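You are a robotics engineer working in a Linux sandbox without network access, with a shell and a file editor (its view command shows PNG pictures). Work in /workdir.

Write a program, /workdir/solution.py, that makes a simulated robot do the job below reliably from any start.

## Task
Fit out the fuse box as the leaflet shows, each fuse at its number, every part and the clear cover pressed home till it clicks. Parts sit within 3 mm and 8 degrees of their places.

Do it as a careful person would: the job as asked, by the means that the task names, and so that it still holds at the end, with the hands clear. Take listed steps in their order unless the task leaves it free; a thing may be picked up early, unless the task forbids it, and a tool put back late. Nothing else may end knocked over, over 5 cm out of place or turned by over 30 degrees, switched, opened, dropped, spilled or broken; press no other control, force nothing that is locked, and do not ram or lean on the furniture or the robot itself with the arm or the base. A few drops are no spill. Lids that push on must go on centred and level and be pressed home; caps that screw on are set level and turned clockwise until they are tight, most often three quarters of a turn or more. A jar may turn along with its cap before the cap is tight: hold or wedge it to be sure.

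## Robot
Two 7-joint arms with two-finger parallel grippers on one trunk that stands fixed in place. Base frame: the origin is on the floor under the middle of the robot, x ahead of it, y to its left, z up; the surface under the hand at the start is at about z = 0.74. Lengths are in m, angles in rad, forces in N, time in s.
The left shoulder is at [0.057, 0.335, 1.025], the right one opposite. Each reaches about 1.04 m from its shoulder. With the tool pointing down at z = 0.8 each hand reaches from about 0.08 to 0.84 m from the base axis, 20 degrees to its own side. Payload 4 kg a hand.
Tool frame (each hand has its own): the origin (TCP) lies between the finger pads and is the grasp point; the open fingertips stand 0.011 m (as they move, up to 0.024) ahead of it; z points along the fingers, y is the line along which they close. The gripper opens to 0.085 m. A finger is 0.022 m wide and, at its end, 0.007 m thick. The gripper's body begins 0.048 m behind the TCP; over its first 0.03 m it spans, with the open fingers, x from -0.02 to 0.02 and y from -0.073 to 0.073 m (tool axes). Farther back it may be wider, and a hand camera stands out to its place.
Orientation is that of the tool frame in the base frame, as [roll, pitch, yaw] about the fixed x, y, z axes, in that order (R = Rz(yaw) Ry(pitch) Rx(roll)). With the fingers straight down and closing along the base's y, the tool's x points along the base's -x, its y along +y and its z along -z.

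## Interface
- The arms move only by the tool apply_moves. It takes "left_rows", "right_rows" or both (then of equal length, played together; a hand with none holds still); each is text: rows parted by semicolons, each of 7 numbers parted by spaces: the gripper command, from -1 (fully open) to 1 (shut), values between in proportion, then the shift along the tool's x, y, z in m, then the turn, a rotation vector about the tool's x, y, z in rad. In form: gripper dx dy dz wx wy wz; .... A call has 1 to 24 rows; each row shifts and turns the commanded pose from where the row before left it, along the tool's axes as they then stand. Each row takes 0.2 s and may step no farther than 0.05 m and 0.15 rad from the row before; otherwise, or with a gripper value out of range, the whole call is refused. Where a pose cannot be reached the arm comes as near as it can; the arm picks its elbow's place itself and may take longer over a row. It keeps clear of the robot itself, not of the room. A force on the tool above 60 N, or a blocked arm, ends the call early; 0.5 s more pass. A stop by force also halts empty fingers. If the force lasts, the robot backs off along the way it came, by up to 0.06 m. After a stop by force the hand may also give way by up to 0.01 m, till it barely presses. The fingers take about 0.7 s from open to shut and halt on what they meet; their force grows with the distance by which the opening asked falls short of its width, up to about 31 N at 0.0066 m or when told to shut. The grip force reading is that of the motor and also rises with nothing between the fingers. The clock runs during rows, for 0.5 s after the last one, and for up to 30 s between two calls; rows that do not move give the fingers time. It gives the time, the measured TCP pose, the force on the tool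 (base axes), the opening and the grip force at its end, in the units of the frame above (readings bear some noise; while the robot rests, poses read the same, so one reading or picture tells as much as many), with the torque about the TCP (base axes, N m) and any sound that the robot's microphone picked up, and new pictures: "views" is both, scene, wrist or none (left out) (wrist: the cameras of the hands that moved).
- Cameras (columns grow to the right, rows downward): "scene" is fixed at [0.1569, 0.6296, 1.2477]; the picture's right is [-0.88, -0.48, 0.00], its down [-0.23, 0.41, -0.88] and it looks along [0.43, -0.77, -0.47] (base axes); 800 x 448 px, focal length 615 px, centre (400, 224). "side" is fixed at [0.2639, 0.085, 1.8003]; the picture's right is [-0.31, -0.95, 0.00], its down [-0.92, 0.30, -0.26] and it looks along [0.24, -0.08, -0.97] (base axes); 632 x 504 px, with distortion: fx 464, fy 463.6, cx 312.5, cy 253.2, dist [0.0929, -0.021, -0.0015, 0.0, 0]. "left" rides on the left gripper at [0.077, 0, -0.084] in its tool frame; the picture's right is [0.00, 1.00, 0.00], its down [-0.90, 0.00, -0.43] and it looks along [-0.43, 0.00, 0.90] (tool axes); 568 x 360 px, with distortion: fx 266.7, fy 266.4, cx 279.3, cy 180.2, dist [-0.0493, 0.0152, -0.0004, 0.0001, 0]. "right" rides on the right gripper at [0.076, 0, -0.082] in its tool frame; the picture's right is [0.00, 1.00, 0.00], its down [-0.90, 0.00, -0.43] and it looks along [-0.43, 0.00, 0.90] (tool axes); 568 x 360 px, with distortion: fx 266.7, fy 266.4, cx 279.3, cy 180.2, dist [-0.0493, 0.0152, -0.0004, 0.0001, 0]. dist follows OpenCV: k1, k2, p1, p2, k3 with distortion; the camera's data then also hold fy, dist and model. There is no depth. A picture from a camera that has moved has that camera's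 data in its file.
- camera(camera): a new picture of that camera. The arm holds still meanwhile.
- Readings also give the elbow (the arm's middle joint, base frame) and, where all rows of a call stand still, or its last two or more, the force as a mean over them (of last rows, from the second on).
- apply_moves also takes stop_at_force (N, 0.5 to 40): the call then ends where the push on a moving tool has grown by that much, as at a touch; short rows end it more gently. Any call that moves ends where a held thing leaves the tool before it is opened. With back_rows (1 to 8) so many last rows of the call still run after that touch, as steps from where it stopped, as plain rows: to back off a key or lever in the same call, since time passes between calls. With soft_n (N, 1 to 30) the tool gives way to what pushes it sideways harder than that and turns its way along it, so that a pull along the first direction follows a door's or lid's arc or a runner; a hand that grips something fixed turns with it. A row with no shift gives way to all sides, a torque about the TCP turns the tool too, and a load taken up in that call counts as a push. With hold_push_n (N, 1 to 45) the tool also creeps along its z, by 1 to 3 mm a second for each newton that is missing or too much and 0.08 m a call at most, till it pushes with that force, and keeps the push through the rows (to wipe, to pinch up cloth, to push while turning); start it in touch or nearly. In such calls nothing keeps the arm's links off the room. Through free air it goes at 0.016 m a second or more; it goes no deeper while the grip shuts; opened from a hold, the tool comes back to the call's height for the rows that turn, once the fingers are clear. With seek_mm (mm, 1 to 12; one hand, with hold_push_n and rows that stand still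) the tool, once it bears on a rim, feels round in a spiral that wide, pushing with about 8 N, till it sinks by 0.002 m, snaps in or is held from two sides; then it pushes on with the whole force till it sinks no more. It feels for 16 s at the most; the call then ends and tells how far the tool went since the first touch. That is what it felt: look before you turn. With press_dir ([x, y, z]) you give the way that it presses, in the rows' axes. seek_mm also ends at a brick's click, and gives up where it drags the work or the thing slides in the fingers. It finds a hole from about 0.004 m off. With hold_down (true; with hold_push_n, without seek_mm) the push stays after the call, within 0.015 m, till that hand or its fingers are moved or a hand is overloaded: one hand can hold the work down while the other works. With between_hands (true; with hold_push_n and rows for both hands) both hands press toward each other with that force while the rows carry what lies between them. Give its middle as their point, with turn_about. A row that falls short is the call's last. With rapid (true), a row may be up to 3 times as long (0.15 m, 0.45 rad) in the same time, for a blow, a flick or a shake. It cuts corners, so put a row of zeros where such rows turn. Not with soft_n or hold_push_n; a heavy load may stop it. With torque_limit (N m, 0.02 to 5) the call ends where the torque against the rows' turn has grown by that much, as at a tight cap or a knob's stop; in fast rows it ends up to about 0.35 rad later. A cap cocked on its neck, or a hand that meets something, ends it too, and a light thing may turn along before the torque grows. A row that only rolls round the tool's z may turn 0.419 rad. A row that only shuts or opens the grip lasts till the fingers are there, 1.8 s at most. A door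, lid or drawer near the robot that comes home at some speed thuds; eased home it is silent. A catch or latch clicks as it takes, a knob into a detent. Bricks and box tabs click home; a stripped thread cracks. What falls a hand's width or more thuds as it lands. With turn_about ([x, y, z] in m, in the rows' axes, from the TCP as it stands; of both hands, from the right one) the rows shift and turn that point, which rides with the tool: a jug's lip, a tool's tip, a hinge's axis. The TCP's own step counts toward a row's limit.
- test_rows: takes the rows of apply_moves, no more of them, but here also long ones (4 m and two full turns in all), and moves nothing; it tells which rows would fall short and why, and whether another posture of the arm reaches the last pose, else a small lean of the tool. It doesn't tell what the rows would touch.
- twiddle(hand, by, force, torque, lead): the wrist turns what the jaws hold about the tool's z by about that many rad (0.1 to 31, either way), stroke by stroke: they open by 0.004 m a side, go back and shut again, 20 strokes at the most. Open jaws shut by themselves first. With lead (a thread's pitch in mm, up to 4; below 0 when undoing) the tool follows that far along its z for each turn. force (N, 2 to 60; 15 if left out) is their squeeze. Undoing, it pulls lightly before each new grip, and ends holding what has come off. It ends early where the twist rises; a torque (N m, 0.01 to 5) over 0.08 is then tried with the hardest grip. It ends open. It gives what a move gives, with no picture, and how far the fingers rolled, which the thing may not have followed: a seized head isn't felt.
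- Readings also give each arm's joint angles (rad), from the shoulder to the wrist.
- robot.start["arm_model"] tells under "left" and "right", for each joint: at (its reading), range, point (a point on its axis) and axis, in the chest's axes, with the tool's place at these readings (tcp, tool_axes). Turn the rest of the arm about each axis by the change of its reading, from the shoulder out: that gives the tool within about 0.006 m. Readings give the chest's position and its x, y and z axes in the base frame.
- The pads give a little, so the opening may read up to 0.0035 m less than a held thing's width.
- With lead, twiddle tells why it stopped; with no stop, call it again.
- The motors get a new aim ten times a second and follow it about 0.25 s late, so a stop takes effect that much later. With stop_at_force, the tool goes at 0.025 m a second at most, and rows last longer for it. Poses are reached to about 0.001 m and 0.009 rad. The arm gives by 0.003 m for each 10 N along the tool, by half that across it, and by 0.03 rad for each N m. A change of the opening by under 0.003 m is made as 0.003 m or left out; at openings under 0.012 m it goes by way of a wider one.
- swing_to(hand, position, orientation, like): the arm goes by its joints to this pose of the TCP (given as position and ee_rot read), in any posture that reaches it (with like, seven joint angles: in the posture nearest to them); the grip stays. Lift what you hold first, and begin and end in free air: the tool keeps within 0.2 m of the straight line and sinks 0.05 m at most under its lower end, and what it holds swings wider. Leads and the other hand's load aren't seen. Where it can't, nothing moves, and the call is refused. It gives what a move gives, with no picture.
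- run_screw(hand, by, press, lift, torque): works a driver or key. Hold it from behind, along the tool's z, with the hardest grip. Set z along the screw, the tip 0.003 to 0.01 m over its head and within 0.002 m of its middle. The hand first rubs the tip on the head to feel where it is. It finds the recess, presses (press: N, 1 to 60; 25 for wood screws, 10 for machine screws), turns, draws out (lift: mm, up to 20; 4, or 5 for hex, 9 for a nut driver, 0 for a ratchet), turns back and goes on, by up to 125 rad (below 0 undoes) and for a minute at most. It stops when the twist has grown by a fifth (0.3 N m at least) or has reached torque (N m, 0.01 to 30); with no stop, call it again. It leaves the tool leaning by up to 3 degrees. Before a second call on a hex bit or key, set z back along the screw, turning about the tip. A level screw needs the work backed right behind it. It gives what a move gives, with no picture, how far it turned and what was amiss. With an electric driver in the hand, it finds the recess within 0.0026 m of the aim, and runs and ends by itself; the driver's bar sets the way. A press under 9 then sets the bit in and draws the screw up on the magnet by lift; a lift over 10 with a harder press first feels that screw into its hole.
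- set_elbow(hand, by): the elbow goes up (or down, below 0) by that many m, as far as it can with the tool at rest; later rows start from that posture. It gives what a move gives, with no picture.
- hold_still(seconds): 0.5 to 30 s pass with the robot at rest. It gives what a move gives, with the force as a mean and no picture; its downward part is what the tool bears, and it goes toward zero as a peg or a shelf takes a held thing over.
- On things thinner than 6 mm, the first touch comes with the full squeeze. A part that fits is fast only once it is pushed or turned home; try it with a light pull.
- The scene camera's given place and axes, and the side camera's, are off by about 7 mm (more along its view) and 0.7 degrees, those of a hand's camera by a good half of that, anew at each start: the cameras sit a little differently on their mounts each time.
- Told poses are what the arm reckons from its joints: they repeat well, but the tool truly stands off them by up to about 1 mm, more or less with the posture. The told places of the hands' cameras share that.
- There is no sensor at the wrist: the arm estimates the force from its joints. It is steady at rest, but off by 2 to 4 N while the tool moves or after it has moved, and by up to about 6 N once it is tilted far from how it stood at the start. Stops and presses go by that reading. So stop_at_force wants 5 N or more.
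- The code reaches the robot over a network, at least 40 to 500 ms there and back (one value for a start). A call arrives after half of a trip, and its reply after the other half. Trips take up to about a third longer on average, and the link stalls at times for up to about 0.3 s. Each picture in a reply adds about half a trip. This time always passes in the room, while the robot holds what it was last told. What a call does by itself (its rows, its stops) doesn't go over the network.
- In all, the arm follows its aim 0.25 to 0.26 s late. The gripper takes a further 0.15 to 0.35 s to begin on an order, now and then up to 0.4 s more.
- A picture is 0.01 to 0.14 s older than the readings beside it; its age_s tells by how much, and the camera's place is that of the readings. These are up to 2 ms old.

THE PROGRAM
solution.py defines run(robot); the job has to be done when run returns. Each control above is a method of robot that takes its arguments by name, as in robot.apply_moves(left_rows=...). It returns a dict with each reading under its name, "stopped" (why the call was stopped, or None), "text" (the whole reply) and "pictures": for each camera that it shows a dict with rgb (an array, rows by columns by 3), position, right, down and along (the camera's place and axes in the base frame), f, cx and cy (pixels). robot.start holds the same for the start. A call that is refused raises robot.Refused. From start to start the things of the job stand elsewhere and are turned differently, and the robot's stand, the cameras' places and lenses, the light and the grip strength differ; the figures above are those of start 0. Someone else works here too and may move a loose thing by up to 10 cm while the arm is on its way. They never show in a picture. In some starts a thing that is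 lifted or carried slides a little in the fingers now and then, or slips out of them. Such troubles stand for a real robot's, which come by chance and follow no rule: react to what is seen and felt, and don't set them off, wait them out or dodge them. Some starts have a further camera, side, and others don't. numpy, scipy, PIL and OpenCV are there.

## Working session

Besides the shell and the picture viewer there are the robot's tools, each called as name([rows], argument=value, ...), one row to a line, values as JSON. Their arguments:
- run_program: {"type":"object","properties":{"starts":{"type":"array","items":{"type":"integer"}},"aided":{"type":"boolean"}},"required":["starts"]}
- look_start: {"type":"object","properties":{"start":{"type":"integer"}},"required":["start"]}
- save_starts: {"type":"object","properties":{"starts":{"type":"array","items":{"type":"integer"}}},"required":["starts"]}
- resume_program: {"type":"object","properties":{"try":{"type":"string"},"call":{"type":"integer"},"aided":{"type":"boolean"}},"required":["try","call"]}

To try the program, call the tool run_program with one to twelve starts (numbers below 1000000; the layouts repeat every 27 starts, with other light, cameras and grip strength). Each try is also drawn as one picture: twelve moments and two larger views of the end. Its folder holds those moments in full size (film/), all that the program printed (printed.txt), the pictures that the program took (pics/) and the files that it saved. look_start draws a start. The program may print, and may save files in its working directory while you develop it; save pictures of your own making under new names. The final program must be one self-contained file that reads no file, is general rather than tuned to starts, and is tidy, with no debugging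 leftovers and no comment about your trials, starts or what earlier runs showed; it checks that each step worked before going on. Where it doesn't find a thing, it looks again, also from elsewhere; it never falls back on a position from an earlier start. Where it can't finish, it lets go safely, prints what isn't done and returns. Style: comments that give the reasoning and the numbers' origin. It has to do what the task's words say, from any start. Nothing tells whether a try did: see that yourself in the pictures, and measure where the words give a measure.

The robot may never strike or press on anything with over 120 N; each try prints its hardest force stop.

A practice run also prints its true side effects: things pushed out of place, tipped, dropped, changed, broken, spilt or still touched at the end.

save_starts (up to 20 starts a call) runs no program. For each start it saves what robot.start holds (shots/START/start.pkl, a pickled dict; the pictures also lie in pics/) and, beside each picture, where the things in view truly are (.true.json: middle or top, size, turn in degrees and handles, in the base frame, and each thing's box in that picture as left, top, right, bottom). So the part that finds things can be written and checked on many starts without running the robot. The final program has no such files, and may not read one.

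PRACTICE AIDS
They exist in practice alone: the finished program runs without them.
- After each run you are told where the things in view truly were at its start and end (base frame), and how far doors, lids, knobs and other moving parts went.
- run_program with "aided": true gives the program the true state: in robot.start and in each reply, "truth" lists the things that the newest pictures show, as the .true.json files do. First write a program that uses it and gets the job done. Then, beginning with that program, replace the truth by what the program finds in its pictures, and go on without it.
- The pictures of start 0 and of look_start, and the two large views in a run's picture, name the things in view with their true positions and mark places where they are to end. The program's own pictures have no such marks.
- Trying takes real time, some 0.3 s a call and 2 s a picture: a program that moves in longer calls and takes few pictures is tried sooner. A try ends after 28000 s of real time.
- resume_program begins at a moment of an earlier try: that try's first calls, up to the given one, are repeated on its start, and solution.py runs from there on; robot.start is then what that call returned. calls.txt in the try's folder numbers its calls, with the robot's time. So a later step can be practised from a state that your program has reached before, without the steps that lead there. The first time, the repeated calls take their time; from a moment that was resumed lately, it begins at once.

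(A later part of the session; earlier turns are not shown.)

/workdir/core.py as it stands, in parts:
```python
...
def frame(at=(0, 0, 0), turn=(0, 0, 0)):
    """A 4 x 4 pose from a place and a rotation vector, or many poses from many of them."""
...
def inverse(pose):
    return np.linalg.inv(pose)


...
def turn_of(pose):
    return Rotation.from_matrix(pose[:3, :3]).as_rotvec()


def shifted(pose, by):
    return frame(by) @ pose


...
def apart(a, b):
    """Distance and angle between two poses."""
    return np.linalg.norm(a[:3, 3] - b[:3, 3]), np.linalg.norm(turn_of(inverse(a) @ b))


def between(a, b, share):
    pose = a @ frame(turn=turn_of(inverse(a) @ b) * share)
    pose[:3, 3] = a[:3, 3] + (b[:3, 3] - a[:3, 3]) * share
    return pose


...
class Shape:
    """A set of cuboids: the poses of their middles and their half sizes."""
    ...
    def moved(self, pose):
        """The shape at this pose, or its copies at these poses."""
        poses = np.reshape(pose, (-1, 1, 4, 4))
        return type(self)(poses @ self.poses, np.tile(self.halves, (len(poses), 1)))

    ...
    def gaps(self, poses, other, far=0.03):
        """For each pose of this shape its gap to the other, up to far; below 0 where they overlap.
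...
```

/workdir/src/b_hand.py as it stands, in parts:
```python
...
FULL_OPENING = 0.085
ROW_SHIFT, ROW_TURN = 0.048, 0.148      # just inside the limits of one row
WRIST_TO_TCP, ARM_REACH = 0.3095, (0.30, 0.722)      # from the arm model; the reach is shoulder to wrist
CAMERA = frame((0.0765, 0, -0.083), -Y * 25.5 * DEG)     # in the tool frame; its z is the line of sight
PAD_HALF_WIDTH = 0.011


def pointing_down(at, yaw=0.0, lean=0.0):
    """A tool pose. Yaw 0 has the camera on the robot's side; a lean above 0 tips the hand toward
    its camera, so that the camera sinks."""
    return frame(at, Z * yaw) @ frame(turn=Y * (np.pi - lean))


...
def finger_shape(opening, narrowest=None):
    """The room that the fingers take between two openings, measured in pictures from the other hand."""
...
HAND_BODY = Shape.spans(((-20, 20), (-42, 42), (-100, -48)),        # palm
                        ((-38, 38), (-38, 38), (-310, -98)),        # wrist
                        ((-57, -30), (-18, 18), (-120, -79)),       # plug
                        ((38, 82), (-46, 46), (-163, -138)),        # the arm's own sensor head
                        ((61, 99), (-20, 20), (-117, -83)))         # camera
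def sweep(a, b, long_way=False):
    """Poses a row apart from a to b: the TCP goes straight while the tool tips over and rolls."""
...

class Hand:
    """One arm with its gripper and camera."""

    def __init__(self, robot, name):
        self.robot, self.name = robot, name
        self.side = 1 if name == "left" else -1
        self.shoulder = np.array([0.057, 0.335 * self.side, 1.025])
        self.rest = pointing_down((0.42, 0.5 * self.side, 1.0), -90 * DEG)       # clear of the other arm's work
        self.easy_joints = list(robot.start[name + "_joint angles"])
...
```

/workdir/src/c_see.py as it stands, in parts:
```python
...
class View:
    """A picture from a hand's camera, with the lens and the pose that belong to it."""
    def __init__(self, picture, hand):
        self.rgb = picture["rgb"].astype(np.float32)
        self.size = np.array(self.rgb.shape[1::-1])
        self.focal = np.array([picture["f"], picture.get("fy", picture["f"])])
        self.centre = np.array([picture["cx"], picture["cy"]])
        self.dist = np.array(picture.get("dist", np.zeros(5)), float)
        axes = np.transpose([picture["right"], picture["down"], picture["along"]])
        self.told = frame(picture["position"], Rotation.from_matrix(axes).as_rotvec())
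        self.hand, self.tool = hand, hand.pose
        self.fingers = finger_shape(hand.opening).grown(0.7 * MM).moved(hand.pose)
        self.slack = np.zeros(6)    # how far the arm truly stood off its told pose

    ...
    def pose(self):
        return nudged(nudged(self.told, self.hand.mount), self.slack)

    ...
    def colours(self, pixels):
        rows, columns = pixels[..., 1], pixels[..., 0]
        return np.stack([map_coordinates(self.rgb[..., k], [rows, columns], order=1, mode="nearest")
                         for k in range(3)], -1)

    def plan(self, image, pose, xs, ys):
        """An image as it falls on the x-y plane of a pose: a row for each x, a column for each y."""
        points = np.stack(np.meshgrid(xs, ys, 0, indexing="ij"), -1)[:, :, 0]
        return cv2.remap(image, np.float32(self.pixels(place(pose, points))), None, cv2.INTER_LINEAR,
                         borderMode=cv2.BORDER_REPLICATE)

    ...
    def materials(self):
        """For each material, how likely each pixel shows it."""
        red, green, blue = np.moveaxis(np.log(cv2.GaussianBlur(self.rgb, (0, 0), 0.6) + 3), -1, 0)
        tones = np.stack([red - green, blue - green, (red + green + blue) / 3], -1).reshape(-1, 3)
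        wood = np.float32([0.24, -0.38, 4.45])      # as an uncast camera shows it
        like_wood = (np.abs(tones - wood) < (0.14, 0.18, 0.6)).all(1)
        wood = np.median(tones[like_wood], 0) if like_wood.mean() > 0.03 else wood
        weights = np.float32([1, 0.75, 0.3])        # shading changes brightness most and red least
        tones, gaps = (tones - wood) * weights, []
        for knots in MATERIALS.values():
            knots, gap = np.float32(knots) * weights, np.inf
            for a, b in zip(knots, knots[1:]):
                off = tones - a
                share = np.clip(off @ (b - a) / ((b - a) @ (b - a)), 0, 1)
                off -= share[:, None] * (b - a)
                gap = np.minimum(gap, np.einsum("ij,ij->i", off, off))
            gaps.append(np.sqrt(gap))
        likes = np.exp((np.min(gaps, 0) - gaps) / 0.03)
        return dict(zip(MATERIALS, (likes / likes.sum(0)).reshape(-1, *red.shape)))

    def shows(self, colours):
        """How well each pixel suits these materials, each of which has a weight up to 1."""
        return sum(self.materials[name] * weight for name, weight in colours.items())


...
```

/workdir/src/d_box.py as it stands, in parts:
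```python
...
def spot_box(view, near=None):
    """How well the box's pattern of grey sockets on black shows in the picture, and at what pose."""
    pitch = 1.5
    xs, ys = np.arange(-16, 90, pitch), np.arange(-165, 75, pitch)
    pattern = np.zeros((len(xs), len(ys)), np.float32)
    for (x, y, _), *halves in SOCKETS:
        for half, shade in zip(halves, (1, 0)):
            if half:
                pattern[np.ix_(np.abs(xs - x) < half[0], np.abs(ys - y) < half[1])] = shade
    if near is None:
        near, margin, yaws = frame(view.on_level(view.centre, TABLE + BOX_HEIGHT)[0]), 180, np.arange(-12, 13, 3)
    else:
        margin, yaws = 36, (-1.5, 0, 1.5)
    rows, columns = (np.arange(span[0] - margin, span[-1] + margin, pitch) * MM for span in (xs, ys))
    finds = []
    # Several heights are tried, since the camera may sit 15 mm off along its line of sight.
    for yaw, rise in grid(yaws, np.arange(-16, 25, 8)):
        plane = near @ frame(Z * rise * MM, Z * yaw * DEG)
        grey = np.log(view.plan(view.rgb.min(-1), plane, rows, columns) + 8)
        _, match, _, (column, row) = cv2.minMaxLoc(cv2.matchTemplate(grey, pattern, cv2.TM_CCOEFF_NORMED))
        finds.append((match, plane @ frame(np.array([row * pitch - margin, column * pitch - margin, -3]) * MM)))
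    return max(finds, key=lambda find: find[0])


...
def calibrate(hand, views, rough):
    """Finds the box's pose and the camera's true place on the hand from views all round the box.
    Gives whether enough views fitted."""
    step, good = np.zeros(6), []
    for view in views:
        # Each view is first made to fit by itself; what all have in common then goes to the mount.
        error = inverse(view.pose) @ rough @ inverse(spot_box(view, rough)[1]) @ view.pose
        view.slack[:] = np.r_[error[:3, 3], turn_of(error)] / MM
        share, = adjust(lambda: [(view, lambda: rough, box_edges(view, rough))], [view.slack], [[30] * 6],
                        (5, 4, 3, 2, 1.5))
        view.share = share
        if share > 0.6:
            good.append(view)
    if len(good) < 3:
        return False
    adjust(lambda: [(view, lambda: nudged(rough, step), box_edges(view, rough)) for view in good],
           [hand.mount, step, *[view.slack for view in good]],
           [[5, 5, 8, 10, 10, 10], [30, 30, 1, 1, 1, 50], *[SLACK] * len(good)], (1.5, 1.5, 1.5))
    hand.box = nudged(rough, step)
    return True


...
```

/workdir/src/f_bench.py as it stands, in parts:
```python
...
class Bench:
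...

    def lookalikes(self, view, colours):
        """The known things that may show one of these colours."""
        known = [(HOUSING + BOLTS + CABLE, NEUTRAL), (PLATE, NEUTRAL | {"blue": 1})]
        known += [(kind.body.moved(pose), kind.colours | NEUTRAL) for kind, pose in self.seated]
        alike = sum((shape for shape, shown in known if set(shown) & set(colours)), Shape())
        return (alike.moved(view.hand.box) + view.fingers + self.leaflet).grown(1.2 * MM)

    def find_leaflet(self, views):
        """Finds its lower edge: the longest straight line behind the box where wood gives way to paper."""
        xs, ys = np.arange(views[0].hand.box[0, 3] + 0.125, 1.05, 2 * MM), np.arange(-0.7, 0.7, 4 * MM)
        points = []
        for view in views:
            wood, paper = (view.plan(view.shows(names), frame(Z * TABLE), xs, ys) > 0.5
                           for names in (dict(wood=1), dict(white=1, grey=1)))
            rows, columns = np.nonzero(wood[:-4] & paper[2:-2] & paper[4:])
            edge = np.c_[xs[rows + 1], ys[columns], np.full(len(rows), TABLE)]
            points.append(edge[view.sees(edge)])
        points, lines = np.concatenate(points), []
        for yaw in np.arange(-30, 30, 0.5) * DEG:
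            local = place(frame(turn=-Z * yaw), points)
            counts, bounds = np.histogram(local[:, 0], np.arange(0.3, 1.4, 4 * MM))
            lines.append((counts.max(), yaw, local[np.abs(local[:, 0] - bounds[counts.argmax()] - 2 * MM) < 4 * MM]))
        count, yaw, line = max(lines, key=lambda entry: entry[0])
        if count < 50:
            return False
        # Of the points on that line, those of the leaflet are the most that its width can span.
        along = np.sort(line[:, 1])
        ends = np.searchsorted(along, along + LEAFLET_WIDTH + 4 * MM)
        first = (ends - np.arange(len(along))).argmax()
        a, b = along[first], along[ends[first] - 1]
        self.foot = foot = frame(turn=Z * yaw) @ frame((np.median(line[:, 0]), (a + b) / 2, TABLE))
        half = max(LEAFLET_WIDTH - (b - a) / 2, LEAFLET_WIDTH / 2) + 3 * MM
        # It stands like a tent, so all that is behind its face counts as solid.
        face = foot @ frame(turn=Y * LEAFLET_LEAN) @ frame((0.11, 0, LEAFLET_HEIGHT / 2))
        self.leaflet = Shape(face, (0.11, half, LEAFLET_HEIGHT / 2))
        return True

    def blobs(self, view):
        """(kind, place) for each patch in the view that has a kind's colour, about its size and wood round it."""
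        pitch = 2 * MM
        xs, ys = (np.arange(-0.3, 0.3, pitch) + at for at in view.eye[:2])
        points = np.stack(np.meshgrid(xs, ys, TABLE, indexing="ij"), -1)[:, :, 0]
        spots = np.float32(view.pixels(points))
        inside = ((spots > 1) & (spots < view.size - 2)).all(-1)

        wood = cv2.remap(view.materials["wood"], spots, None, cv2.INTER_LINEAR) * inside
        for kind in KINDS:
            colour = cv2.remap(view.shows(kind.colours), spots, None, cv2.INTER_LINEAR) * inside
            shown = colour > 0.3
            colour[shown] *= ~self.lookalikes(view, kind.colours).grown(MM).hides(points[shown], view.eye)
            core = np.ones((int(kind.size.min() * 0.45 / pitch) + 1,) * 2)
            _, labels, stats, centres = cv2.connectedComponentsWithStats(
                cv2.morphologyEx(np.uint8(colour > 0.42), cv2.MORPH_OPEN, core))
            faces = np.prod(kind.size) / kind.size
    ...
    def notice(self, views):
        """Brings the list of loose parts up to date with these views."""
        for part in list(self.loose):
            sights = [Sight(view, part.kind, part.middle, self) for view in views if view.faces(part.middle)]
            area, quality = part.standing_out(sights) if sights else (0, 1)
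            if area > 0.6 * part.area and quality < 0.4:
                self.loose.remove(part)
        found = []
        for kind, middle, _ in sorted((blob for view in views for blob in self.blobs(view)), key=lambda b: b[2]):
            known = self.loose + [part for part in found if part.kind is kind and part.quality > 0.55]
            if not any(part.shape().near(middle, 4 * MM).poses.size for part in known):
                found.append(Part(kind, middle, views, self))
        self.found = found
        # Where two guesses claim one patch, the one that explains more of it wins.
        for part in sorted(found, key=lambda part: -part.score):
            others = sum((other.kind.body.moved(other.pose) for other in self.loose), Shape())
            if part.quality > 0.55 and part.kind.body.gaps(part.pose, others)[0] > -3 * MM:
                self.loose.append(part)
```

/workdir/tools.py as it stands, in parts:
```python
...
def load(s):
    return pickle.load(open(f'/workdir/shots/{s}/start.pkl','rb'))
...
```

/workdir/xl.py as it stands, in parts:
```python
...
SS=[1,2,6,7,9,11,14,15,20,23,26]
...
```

```bash
cd /workdir && df -h . | tail -1; python - <<'E'
from xl import *
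for s in range(0,40,2):
    d=pickle.load(open(f'shots/{s}/start.pkl','rb'))
    print(s,np.array(d['left_joint angles']),np.array(d['left_position']),np.array(d['right_joint angles']),np.array(d['right_position']),np.array(d['chest position']))
d=pickle.load(open(f'shots/7/start.pkl','rb'));print(d['left_joint angles'],d['left_position'])
C=pickle.load(open('tmp/cal.pkl','rb'))
for s in SS:
    print(s,[ (C[s,n][1][:3,3]*1000) if (s,n) in C else None for n in ('left','right')])
E
cat runs/025_start7/printed.txt | cut -c1-300 | head; tail -3 runs/025_start2/log.txt; grep sv_ runs/025_start2/log.txt; cat tmp/f4.py
```

```text
/dev/vda        252G  2.4G   79G   3% /
0 [-0.52  0.33 -1.17  1.56  0.31  1.45  2.48] [0.41 0.21 1.08] [-0.32  0.51 -0.96  1.36  0.41  1.48  2.52] [ 0.5  -0.21  1.06] [-0.    0.    1.02]
2 [-0.72  0.58 -1.32  1.63  0.56  1.38  2.47] [0.46 0.29 1.02] [-0.19  0.56 -0.85  1.4   0.42  1.36  2.47] [ 0.51 -0.18  1.01] [-0.    0.    1.02]
4 [ 0.66  0.61  1.11  1.49 -0.55  1.38 -2.66] [0.54 0.32 1.  ] [ 0.3   0.38 -0.38  1.28  0.14  1.51  2.47] [ 0.45 -0.09  1.09] [0.   0.   1.02]
6 [-0.01  0.5  -0.57  1.37  0.27  1.35  2.58] [0.52 0.17 1.02] [-0.24  0.55 -0.87  1.44  0.42  1.35  2.48] [ 0.51 -0.2   1.01] [-0.    0.    1.02]
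8 [-0.13  0.44 -0.62  1.41  0.26  1.37  2.64] [0.5  0.21 1.04] [-0.17  0.52 -0.81  1.33  0.37  1.45  2.52] [ 0.51 -0.19  1.05] [0.   0.   1.02]
10 [-0.2   0.56 -0.87  1.36  0.42  1.41  2.47] [0.51 0.18 1.03] [-0.43  0.53 -1.1   1.39  0.46  1.5   2.5 ] [ 0.49 -0.23  1.06] [-0.    0.    1.02]
12 [-0.14  0.43 -0.58  1.48  0.24  1.31  2.68] [0.5  0.22 1.02] [-0.15  0.31 -0.78  1.51  0.22  1.41  2.51] [ 0.43 -0.17  1.07] [-0.   -0.    1.02]
14 [-0.91  0.54 -1.51  1.56  0.54  1.55  2.54] [0.44 0.32 1.08] [-0.04  0.53 -0.65  1.33  0.32  1.39  2.53] [ 0.52 -0.16  1.03] [-0.   -0.    1.02]
16 [-0.5   0.48 -1.04  1.55  0.42  1.35  2.57] [0.48 0.26 1.02] [-0.24  0.27 -0.83  1.49  0.2   1.46  2.55] [ 0.42 -0.18  1.09] [ 0.   -0.    1.02]
18 [ 0.03  0.21 -0.44  1.54  0.09  1.41  2.67] [0.42 0.19 1.08] [-0.01  0.57 -0.7   1.29  0.36  1.41  2.48] [ 0.52 -0.14  1.02] [-0.    0.    1.02]
20 [-0.26  0.43 -0.71  1.52  0.28  1.29  2.66] [0.49 0.24 1.02] [-0.02  0.6  -0.7   1.36  0.39  1.32  2.45] [ 0.52 -0.14  0.99] [-0.    0.    1.02]
22 [-0.28  0.35 -0.63  1.52  0.21  1.34  2.78] [0.48 0.26 1.04] [-0.43  0.68 -1.15  1.42  0.61  1.43  2.43] [ 0.52 -0.24  1.01] [-0.    0.    1.02]
24 [ 0.52  0.51  0.83  1.49 -0.38  1.31 -2.79] [0.53 0.33 1.  ] [-0.18  0.32 -0.82  1.49  0.23  1.44  2.5 ] [ 0.43 -0.17  1.08] [-0.    0.    1.02]
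26 [ 0.56  0.39  1.15  1.53 -0.36  1.45 -2.54] [0.47 0.42 1.06] [ 0.74  0.26  0.01  1.4  -0.    1.48  2.41] [ 0.37 -0.05  1.09] [-0.    0.    1.02]
28 [-0.51  0.33 -1.17  1.52  0.31  1.49  2.47] [0.41 0.2  1.09] [-0.06  0.54 -0.69  1.36  0.34  1.36  2.51] [ 0.52 -0.16  1.01] [-0.   -0.    1.02]
30 [ 0.15  0.32 -0.44  1.47  0.14  1.39  2.54] [0.44 0.14 1.06] [-0.21  0.28 -0.8   1.49  0.2   1.46  2.55] [ 0.42 -0.18  1.09] [ 0.   -0.    1.02]
32 [-0.86  0.68 -1.62  1.59  0.68  1.58  2.38] [0.44 0.31 1.05] [ 0.17  0.62 -0.54  1.23  0.31  1.37  2.46] [ 0.53 -0.1   1.  ] [-0.   -0.    1.02]
34 [ 0.26  0.32  0.57  1.47 -0.17  1.4  -2.82] [0.49 0.39 1.06] [ 0.21  0.37 -0.46  1.4   0.16  1.41  2.47] [ 0.45 -0.11  1.06] [ 0.   -0.    1.02]
36 [ 0.87  0.27  1.06  1.58 -0.23  1.43 -2.92] [0.45 0.31 1.08] [ 0.05  0.59 -0.67  1.22  0.35  1.44  2.46] [ 0.53 -0.12  1.03] [0.   0.   1.02]
38 [-0.43  0.29 -0.73  1.44  0.2   1.48  2.85] [0.46 0.29 1.09] [ 0.78  0.31  0.01  1.37 -0.    1.46  2.37] [ 0.38 -0.02  1.08] [-0.    0.    1.02]
[2.306, -0.815, 1.393, 1.655, 0.801, 1.641, 2.222] [0.4569, 0.2943, 1.0353]
1 [array([547.18, -18.53, 771.2 ]), array([547.2 , -18.65, 770.33])]
2 [array([597.21,  30.41, 770.83]), array([598.1 ,  32.45, 769.97])]
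6 [array([547.41, -18.05, 772.08]), array([546.62, -18.44, 771.08])]
7 [None, array([547.91,  82.12, 770.5 ])]
9 [array([546.85,  31.76, 771.63]), array([547.16,  31.66, 770.36])]
11 [array([546.56,  82.8 , 771.94]), array([546.7 ,  81.88, 770.6 ])]
14 [array([597.24,  32.12, 771.14]), array([596.2 ,  31.96, 770.7 ])]
15 [array([597.6 , -17.79, 771.7 ]), array([596.61, -17.85, 770.76])]
20 [array([597.46,  32.73, 772.02]), array([596.78,  32.14, 770.87])]
23 [array([547.45, -19.18, 770.97]), array([546.69, -18.38, 770.92])]
26 [array([547.16, 132.15, 771.46]), array([546.8 , 131.65, 771.36])]
fail sv_l2 a turn about the tool's z of: [1.396, -5.236]|chest position: [0.0001, 0.0001, 1.0246]|chest axes: [[1.0, 0.0, 0.0], [0.0, 1.0, 0.0], [0.0, 0.0, 1.0]]
fail again sv_l2
fail sv_l3 , 1.765]|right_elbow: [0.1328, -0.452, 1.421]|chest position: [0.0001, 0.0001, 1.0246]|chest axes: [[1.0, 0.0, 0.0], [0.0, 1.0, 0.0], [0.0, 0.0, 1.0]]
fail again sv_l3
fail sv_l4 , 1.765]|right_elbow: [0.1328, -0.452, 1.421]|chest position: [0.0001, 0.0001, 1.0246]|chest axes: [[1.0, 0.0, 0.0], [0.0, 1.0, 0.0], [0.0, 0.0, 1.0]]
fail again sv_l4
fail p04_0  the tool's z of: [4.887, -1.047]|chest position: [-0.0, 0.0001, 1.0246]|chest axes: [[1.0, 0.0, 0.0001], [0.0, 1.0, -0.0001], [-0.0001, 0.0001, 1.0]]
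fail again p04_0
fail p03_0  1.765]|right_elbow: [0.1341, -0.452, 1.4209]|chest position: [0.0001, 0.0001, 1.0246]|chest axes: [[1.0, 0.0, 0.0], [0.0, 1.0, 0.0], [0.0, 0.0, 1.0]]
fail again p03_0
p02_1 1.2 [ 0.19  1.15 -0.01  0.61 -0.16  1.35 -1.73]
p08_1 1.4 [ 0.33  1.28  0.01  0.32 -0.17  1.49 -1.89]
p15_1 2.8 [-0.07  1.11 -0.01  0.68 -0.17  1.36 -1.46]
sv_r0 5.0 [-0.92  0.78 -1.02  1.52  0.62  1.57  2.95]
sv_r1 2.7 [-0.35  0.75 -1.03  1.59  0.43  1.45  2.39]
sv_r2 1.9 [ 0.1   0.91 -0.9   1.13  0.6   1.44  2.26]
sv_r3 4.0 [-0.53  1.07 -0.93  1.61 -0.    0.67  1.55]
sv_r4 3.2 [ 1.2   0.66  0.73  1.95 -0.41  0.26 -0.3 ]
sv_r5 3.4 [ 0.62  0.79  0.67  1.53 -0.92  1.12 -1.19]
sv_r6 3.2 [ 0.58  0.73  0.57  1.32 -0.41  0.82  0.03]
sv_r7 3.0 [-0.09  0.72  0.42  1.3  -0.55  0.86  0.66]
sv_l0 57.1 [-0.72  0.8  -1.17  1.64  0.58  1.53  2.57]
sv_l1 2.1 [-0.04  0.88 -1.08  1.4   0.46  1.5   2.12]
sv_l2 1.6 [ 0.27  1.01 -0.93  0.91  0.67  1.55  2.18]
sv_l3 8.9 [ 0.58  0.82  0.08  1.2  -0.16  1.07 -2.02]
sv_l4 3.2 [ 0.94  0.66  0.16  1.74  0.65  0.47 -1.37]
sv_l5 1.8 [ 0.35  0.78 -0.17  1.14  0.36  0.91 -0.63]
sv_l6 2.0 [-0.24  0.67 -0.32  1.39  0.27  0.74 -0.14]
import sys; sys.path.insert(0,'/workdir')
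from xl import *
ims=[]
for s in map(int,sys.argv[1:]):
    B=Bench(); E=[]; t0=time.time()
    for i,t in enumerate(truth(s)):
        vs=views(s,f'p{i:02d}_*'); k=kind_of(t); c=np.array(t['centre'])
        if not vs or (s==7 and vs[0].hand.name=='left'): continue
        # a third, oblique view
        o=[v for v in views(s,'p*') if v.hand.name==vs[0].hand.name and v.sees(c+grid([-.02,.02],[-.02,.02],[0])).all() and v.faces(c) and np.linalg.norm(v.eye-c)<.23]
        o.sort(key=lambda v:max(unit(v.eye-c)@unit(w.eye-c) for w in vs)); vs+=o[:1]
        seeds=[b for v in vs[:1] for b in B.blobs(v) if b[0] is k and np.linalg.norm(b[1]-c)<.02]
        if not seeds: print(s,'  no seed',t['name']); seeds=[(k,c)]
        p=Part(k,seeds[0][1],vs,B,True); e=(ctr(p)-c)*1e3; tilt=np.arccos(np.clip(p.pose[2,2],-1,1))/DEG; E.append(e)
        if np.abs(e).max()>2.7 or p.quality<.68 or abs(tilt-t["tilt"])>10:
            print(s,'  ',t['name'],RN[id(p.rest)],t['tilt'],round(tilt),e.round(1),round(p.quality,2),len(p.views))
            for v in vs[1:]:
                im=cv2.resize(crop(v,c,int(k.radius*267/.17*1.3),4,[p.shape()]),(128,128),interpolation=cv2.INTER_AREA); cv2.putText(im,f'{s} {k.name[:6]}',(2,12),0,.4,(255,255,0)); ims.append(im)
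    print(s,'median err',np.median(E,0).round(1),'mad',np.median(np.abs(E-np.median(E,0)),0).round(1),f'{time.time()-t0:.0f}s')
save(f'tmp/a{sys.argv[1]}.png',tile(ims,12))
```

```bash
cd /workdir && python - <<'E'
import re
p='src/b_hand.py'; s=open(p).read()
i=s.index('class Hand:')
s=s[:i]+'''class Setback(Exception):
    """A step did not work out, so the work on this part starts over."""


class Hand:
    """One arm with its gripper and camera."""

    def __init__(self, robot, name):
        self.robot, self.name = robot, name
        self.side = 1 if name == "left" else -1
        self.shoulder = np.array([0.057, 0.335 * self.side, 1.025])
        self.rest = pointing_down((0.42, 0.5 * self.side, 1.0), -135 * DEG)      # clear of the other arm's work
        self.box = None                 # the box's pose, as this arm reckons it
        self.mount = np.zeros(6)        # the camera's true pose against its told one
        self.asked = FULL_OPENING
        self.kind, self.held = None, None       # what it holds, and the pose of that in the tool frame
        self.read(robot.start)

    def read(self, reply):
        self.reply = reply
        self.pose = frame(reply[self.name + "_position"],
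                          Rotation.from_euler("xyz", reply[self.name + "_ee_rot"]).as_rotvec())
        self.opening = reply[self.name + "_gripper_width"]

    def shape(self):
        if self.kind:
            return finger_shape(self.opening) + HAND_BODY + self.kind.shape.moved(self.held)
        return finger_shape(max(self.opening, self.asked), min(self.opening, self.asked)) + HAND_BODY

    def in_reach(self, poses, margin=0.0):
        span = np.linalg.norm(poses[..., :3, 3] - poses[..., :3, 2] * WRIST_TO_TCP - self.shoulder, axis=-1)
        return (ARM_REACH[0] + margin < span) & (span < ARM_REACH[1] - margin)

    def rows(self, poses):
        """The rows that lead from the measured pose through these poses."""
        grip = np.clip(1 - 2 * self.asked / FULL_OPENING, -1, 1)
        steps = inverse(np.array([self.pose, *poses[:-1]])) @ poses
        return [" ".join(f"{value:.6f}" for value in (grip, *step[:3, 3], *turn_of(step))) for step in steps]

    def move(self, *goals, opening=None, step=ROW_SHIFT, **options):
        """Goes through the goals in straight lines. Gives False where a touch that was asked for ended it."""
        self.asked = self.asked if opening is None else min(opening, FULL_OPENING)
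        poses = [self.pose]
        for goal in goals or [self.pose]:
            last = poses[-1]
            count = int(max(np.divide(apart(last, goal), (step, ROW_TURN)))) + 1
            poses += [between(last, goal, (k + 1) / count) for k in range(count)]
        rows = self.rows(poses[1:])
        for first in range(0, len(rows), 24):
            self.read(self.robot.apply_moves(**{self.name + "_rows": "; ".join(rows[first:first + 24])}, **options))
            if self.kind and self.opening < NO_PART:
                raise Setback("it slipped out of the fingers")
            if self.reply["stopped"]:
                if not options:
                    raise Setback(f"the {self.name} arm stopped: {self.reply['stopped']}")
                return False
        return True

    def rise(self, by, **options):
        return self.move(shifted(self.pose, Z * by), **options)

    def push(self, force, *goals):
        """Presses straight down with this force, on the spot or along the goals. Gives whether it clicked."""
        self.move(*(goals or [self.pose] * 6), step=MM, hold_push_n=force, press_dir=(-self.pose[2, :3]).tolist())
        return "heard: snap" in self.reply["text"]

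    def can_follow(self, path):
        """Asks the robot whether its joints allow the path."""
        picks = np.unique(np.linspace(0, len(path) - 1, 24).round().astype(int))
        rows = "; ".join(self.rows([path[k] for k in picks]))
        return "every row is in reach" in self.robot.test_rows(**{self.name + "_rows": rows})["text"]

    def paths(self, goal, obstacles):
        """Ways to the goal that clear the obstacles, for either way of rolling the lowest one."""
        shape = self.shape()
        # The arm lags and cuts corners, so it gets 20 mm of room wherever its ends have as much.
        room = shape.gaps([self.pose, goal], obstacles, 0.021).min() - MM
        for long_way in (False, True):
            for height in (0, 0.83, 0.87, 0.93, 1.0):
                up, over = (shifted(pose, Z * max(0, height - pose[2, 3])) for pose in (self.pose, goal))
                rise = sweep(self.pose, up) if height > self.pose[2, 3] else []
                sink = sweep(over, goal) if height > goal[2, 3] else []
                path = rise + sweep(up, over, long_way) + sink
                if shape.gaps(path, obstacles, 0.021).min() >= room:
                    yield path
                    break

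    def reach(self, goal, obstacles, then=()):
        """Takes the first clear path that the joints allow, with the poses that are to follow it.
        Gives whether the hand arrived."""
        if not self.in_reach(np.array([goal, *then])).all():
            return False
        path = next((path for path in self.paths(goal, obstacles) if self.can_follow([*path, *then])), None)
        if path is not None:
            self.move(*path)
        return path is not None and self.at(goal)

    def at(self, goal):
        distance, angle = apart(self.pose, goal)
        return distance < 0.012 and angle < 0.06

    def park(self, obstacles):
        """Goes to its resting place and there untwists the arm, where that has wound itself up."""
        if not self.at(self.rest) and not self.reach(self.rest, obstacles):
            self.move(shifted(self.pose, (-0.05, 0, max(0, 0.97 - self.pose[2, 3]))))
        easy = [0.4 * -self.side, 0.35, 0, 1.7, 0, 1.1, 0]      # elbow up, each joint far from its stops
        joints = np.subtract(self.reply[self.name + "_joint angles"], easy)
        if not self.at(self.rest) or np.abs(joints).max() > 1.2:
            try:
                self.read(self.robot.swing_to(hand=self.name, position=self.rest[:3, 3].tolist(), like=easy,
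                                              orientation=Rotation.from_matrix(self.rest[:3, :3]).as_euler("xyz").tolist()))
            except self.robot.Refused:
                pass

    def look(self):
        return View(self.robot.camera(camera=self.name)["pictures"][self.name], self)
'''
s=s.replace("PAD_HALF_WIDTH = 0.011\n","PAD_HALF_WIDTH = 0.011\nNO_PART = 2 * MM        # no part is this thin, wherever it is held\n")
open(p,'w').write(s)

p='src/c_see.py'; s=open(p).read()
s=s.replace('self.rgb = picture["rgb"].astype(np.float32)','self.rgb = np.uint8(picture["rgb"])')
s=s.replace('[rows, columns], order=1, mode="nearest")','[rows, columns], float, order=1, mode="nearest")')
s=s.replace('cv2.GaussianBlur(self.rgb, (0, 0), 0.6)','cv2.GaussianBlur(np.float32(self.rgb), (0, 0), 0.6)')
s=s.replace('"""For each material, how likely each pixel shows it."""','"""For each material, how likely each pixel shows it, from 0 to 255."""')
s=s.replace('(likes / likes.sum(0)).reshape(-1, *red.shape)','np.uint8(255 * likes / likes.sum(0)).reshape(-1, *red.shape)')
s=s.replace('self.materials[name] * weight for','self.materials[name] * np.float32(weight / 255) for')
open(p,'w').write(s)

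p='src/d_box.py'; s=open(p).read()
s=s.replace('view.plan(view.rgb.min(-1), plane','view.plan(np.float32(view.rgb.min(-1)), plane').replace("        view.share = share\n","")
open(p,'w').write(s)
p='src/f_bench.py'; s=open(p).read()
s=s.replace('cv2.remap(view.materials["wood"], spots','cv2.remap(view.shows(dict(wood=1)), spots').replace("self.foot = foot =","foot =").replace("        self.found = found\n","")
s=s.replace("""            others = sum((other.kind.body.moved(other.pose) for other in self.loose), Shape())
            if part.quality > 0.55 and part.kind.body.gaps(part.pose, others)[0] > -3 * MM:""","""            if part.quality > 0.55 and part.kind.body.gaps(part.pose, self.clutter())[0] > -3 * MM:""")
s=s.replace('''    def lookalikes(self''','''    def clutter(self, but=None):
        return sum((part.shape() for part in self.loose if part is not but), Shape())

    def lookalikes(self''')
s=s.replace("(-1).all(-1)\n\n        wood","(-1).all(-1)\n        wood").replace("view.size - 2)).all(-1)\n\n","view.size - 2)).all(-1)\n")
open(p,'w').write(s)
E
python -c "
import pickle;d=pickle.load(open('/workdir/shots/0/start.pkl','rb'));p=d['pictures']['right'];print(p['rgb'].dtype,{k:v for k,v in p.items() if k!='rgb'})"; grep -rh "stopped" runs/01*/printed.txt runs/00*/printed.txt | cut -c1-200 | sort | uniq | head; ls runs/025_start2/pics | head -5; cat runs/025_start2/pics/$(ls runs/025_start2/pics | head -12 | tail -2 | head -1)
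```

```text
uint8 {'position': array([ 0.4242, -0.2135,  1.1398]), 'right': array([-5.e-04,  1.e+00, -6.e-04]), 'down': array([9.028e-01, 8.000e-04, 4.302e-01]), 'along': array([ 4.302e-01, -4.000e-04, -9.028e-01]), 'f': 266.7, 'cx': 279.3, 'cy': 180.2, 'fy': 266.4, 'dist': array([-0.0493,  0.0152, -0.0004,  0.0001,  0.    ]), 'model': 'radial', 'age_s': 0.042}
poke -1 [-0.04 -0.17  8.32] [ 0.31 -0.18 -0.23] w 19.5 F [-0.3  1.4 -1.5] t 67.4 ['stopped in row 3 (right hand): the force on the tool changed by as muc']
poke -2 [ 0.32 -2.19  7.65] [-0.21  0.28 -0.14] w 19.5 F [-0.1 -0.3 -1.3] t 63.2 ['stopped in row 4 (right hand): the force on the tool changed by as muc']
poke -3 [ 0.68 -3.34  7.66] [ 0.14 -0.18  0.29] w 19.5 F [-0.8  1.  -1.1] t 58.9 ['stopped in row 4 (right hand): the force on the tool changed by as muc']
poke -4 [ 0.47 -3.89  7.72] [ 0.02  0.18 -0.14] w 19.5 F [ 0.   0.3 -0.7] t 54.6 ['stopped in row 5 (right hand): the force on the tool changed by as muc']
poke 0 [ 0.53 -0.09  6.92] [ 0.02 -0.03  0.26] w 19.5 F [-0.7  0.7  0. ] t 72.1 ['stopped in row 6 (right hand): the force on the tool changed by as muc']
stopped in row 17 (right hand): the held thing left the tool; the commanded pose is now the measured one
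stopped in row 20 (right hand): the force on the tool passed its limit at 60 N (the readings are from after the stop); the commanded pose is now the measured one
touch [420.  -18.7 760.7] [ 47.28  47.14 -80.85] w 40.3 F [-1.8  2.6 -0.3] 0.1 t 35.4 ['stops so far: 2, the hardest at 70 N', "stopped in row 4 (right hand): the force on the tool changed by as much 
{'stopped': None, 'clock': 1.7, 'left_position': [0.4498, 0.4004, 0.9994], 'left_ee_rot': [-3.138, 0.0, 3.14], 'left_wrist_force': [0.4, 0.7, 1.1], 'left_torque': [-0.18, 0.11, 0.02], 'left_gripper_wi
{'stopped': None, 'text': 'every row is in reach', 'every row is in reach': '', 'pictures': {}} 0.5490870475769043
000_left.json
000_left.png
000_right.json
000_right.png
000_scene.json
{"position": [0.3714, -0.2185, 1.0384], "right": [0.0009, 1.0, -0.0059], "down": [0.9957, -0.0004, 0.0929], "along": [0.0929, -0.0059, -0.9956], "f": 266.7, "cx": 279.3, "cy": 180.2, "fy": 266.4, "dist": [-0.0493, 0.0152, -0.0004, 0.0001, 0], "model": "radial", "age_s": 0.107}
```

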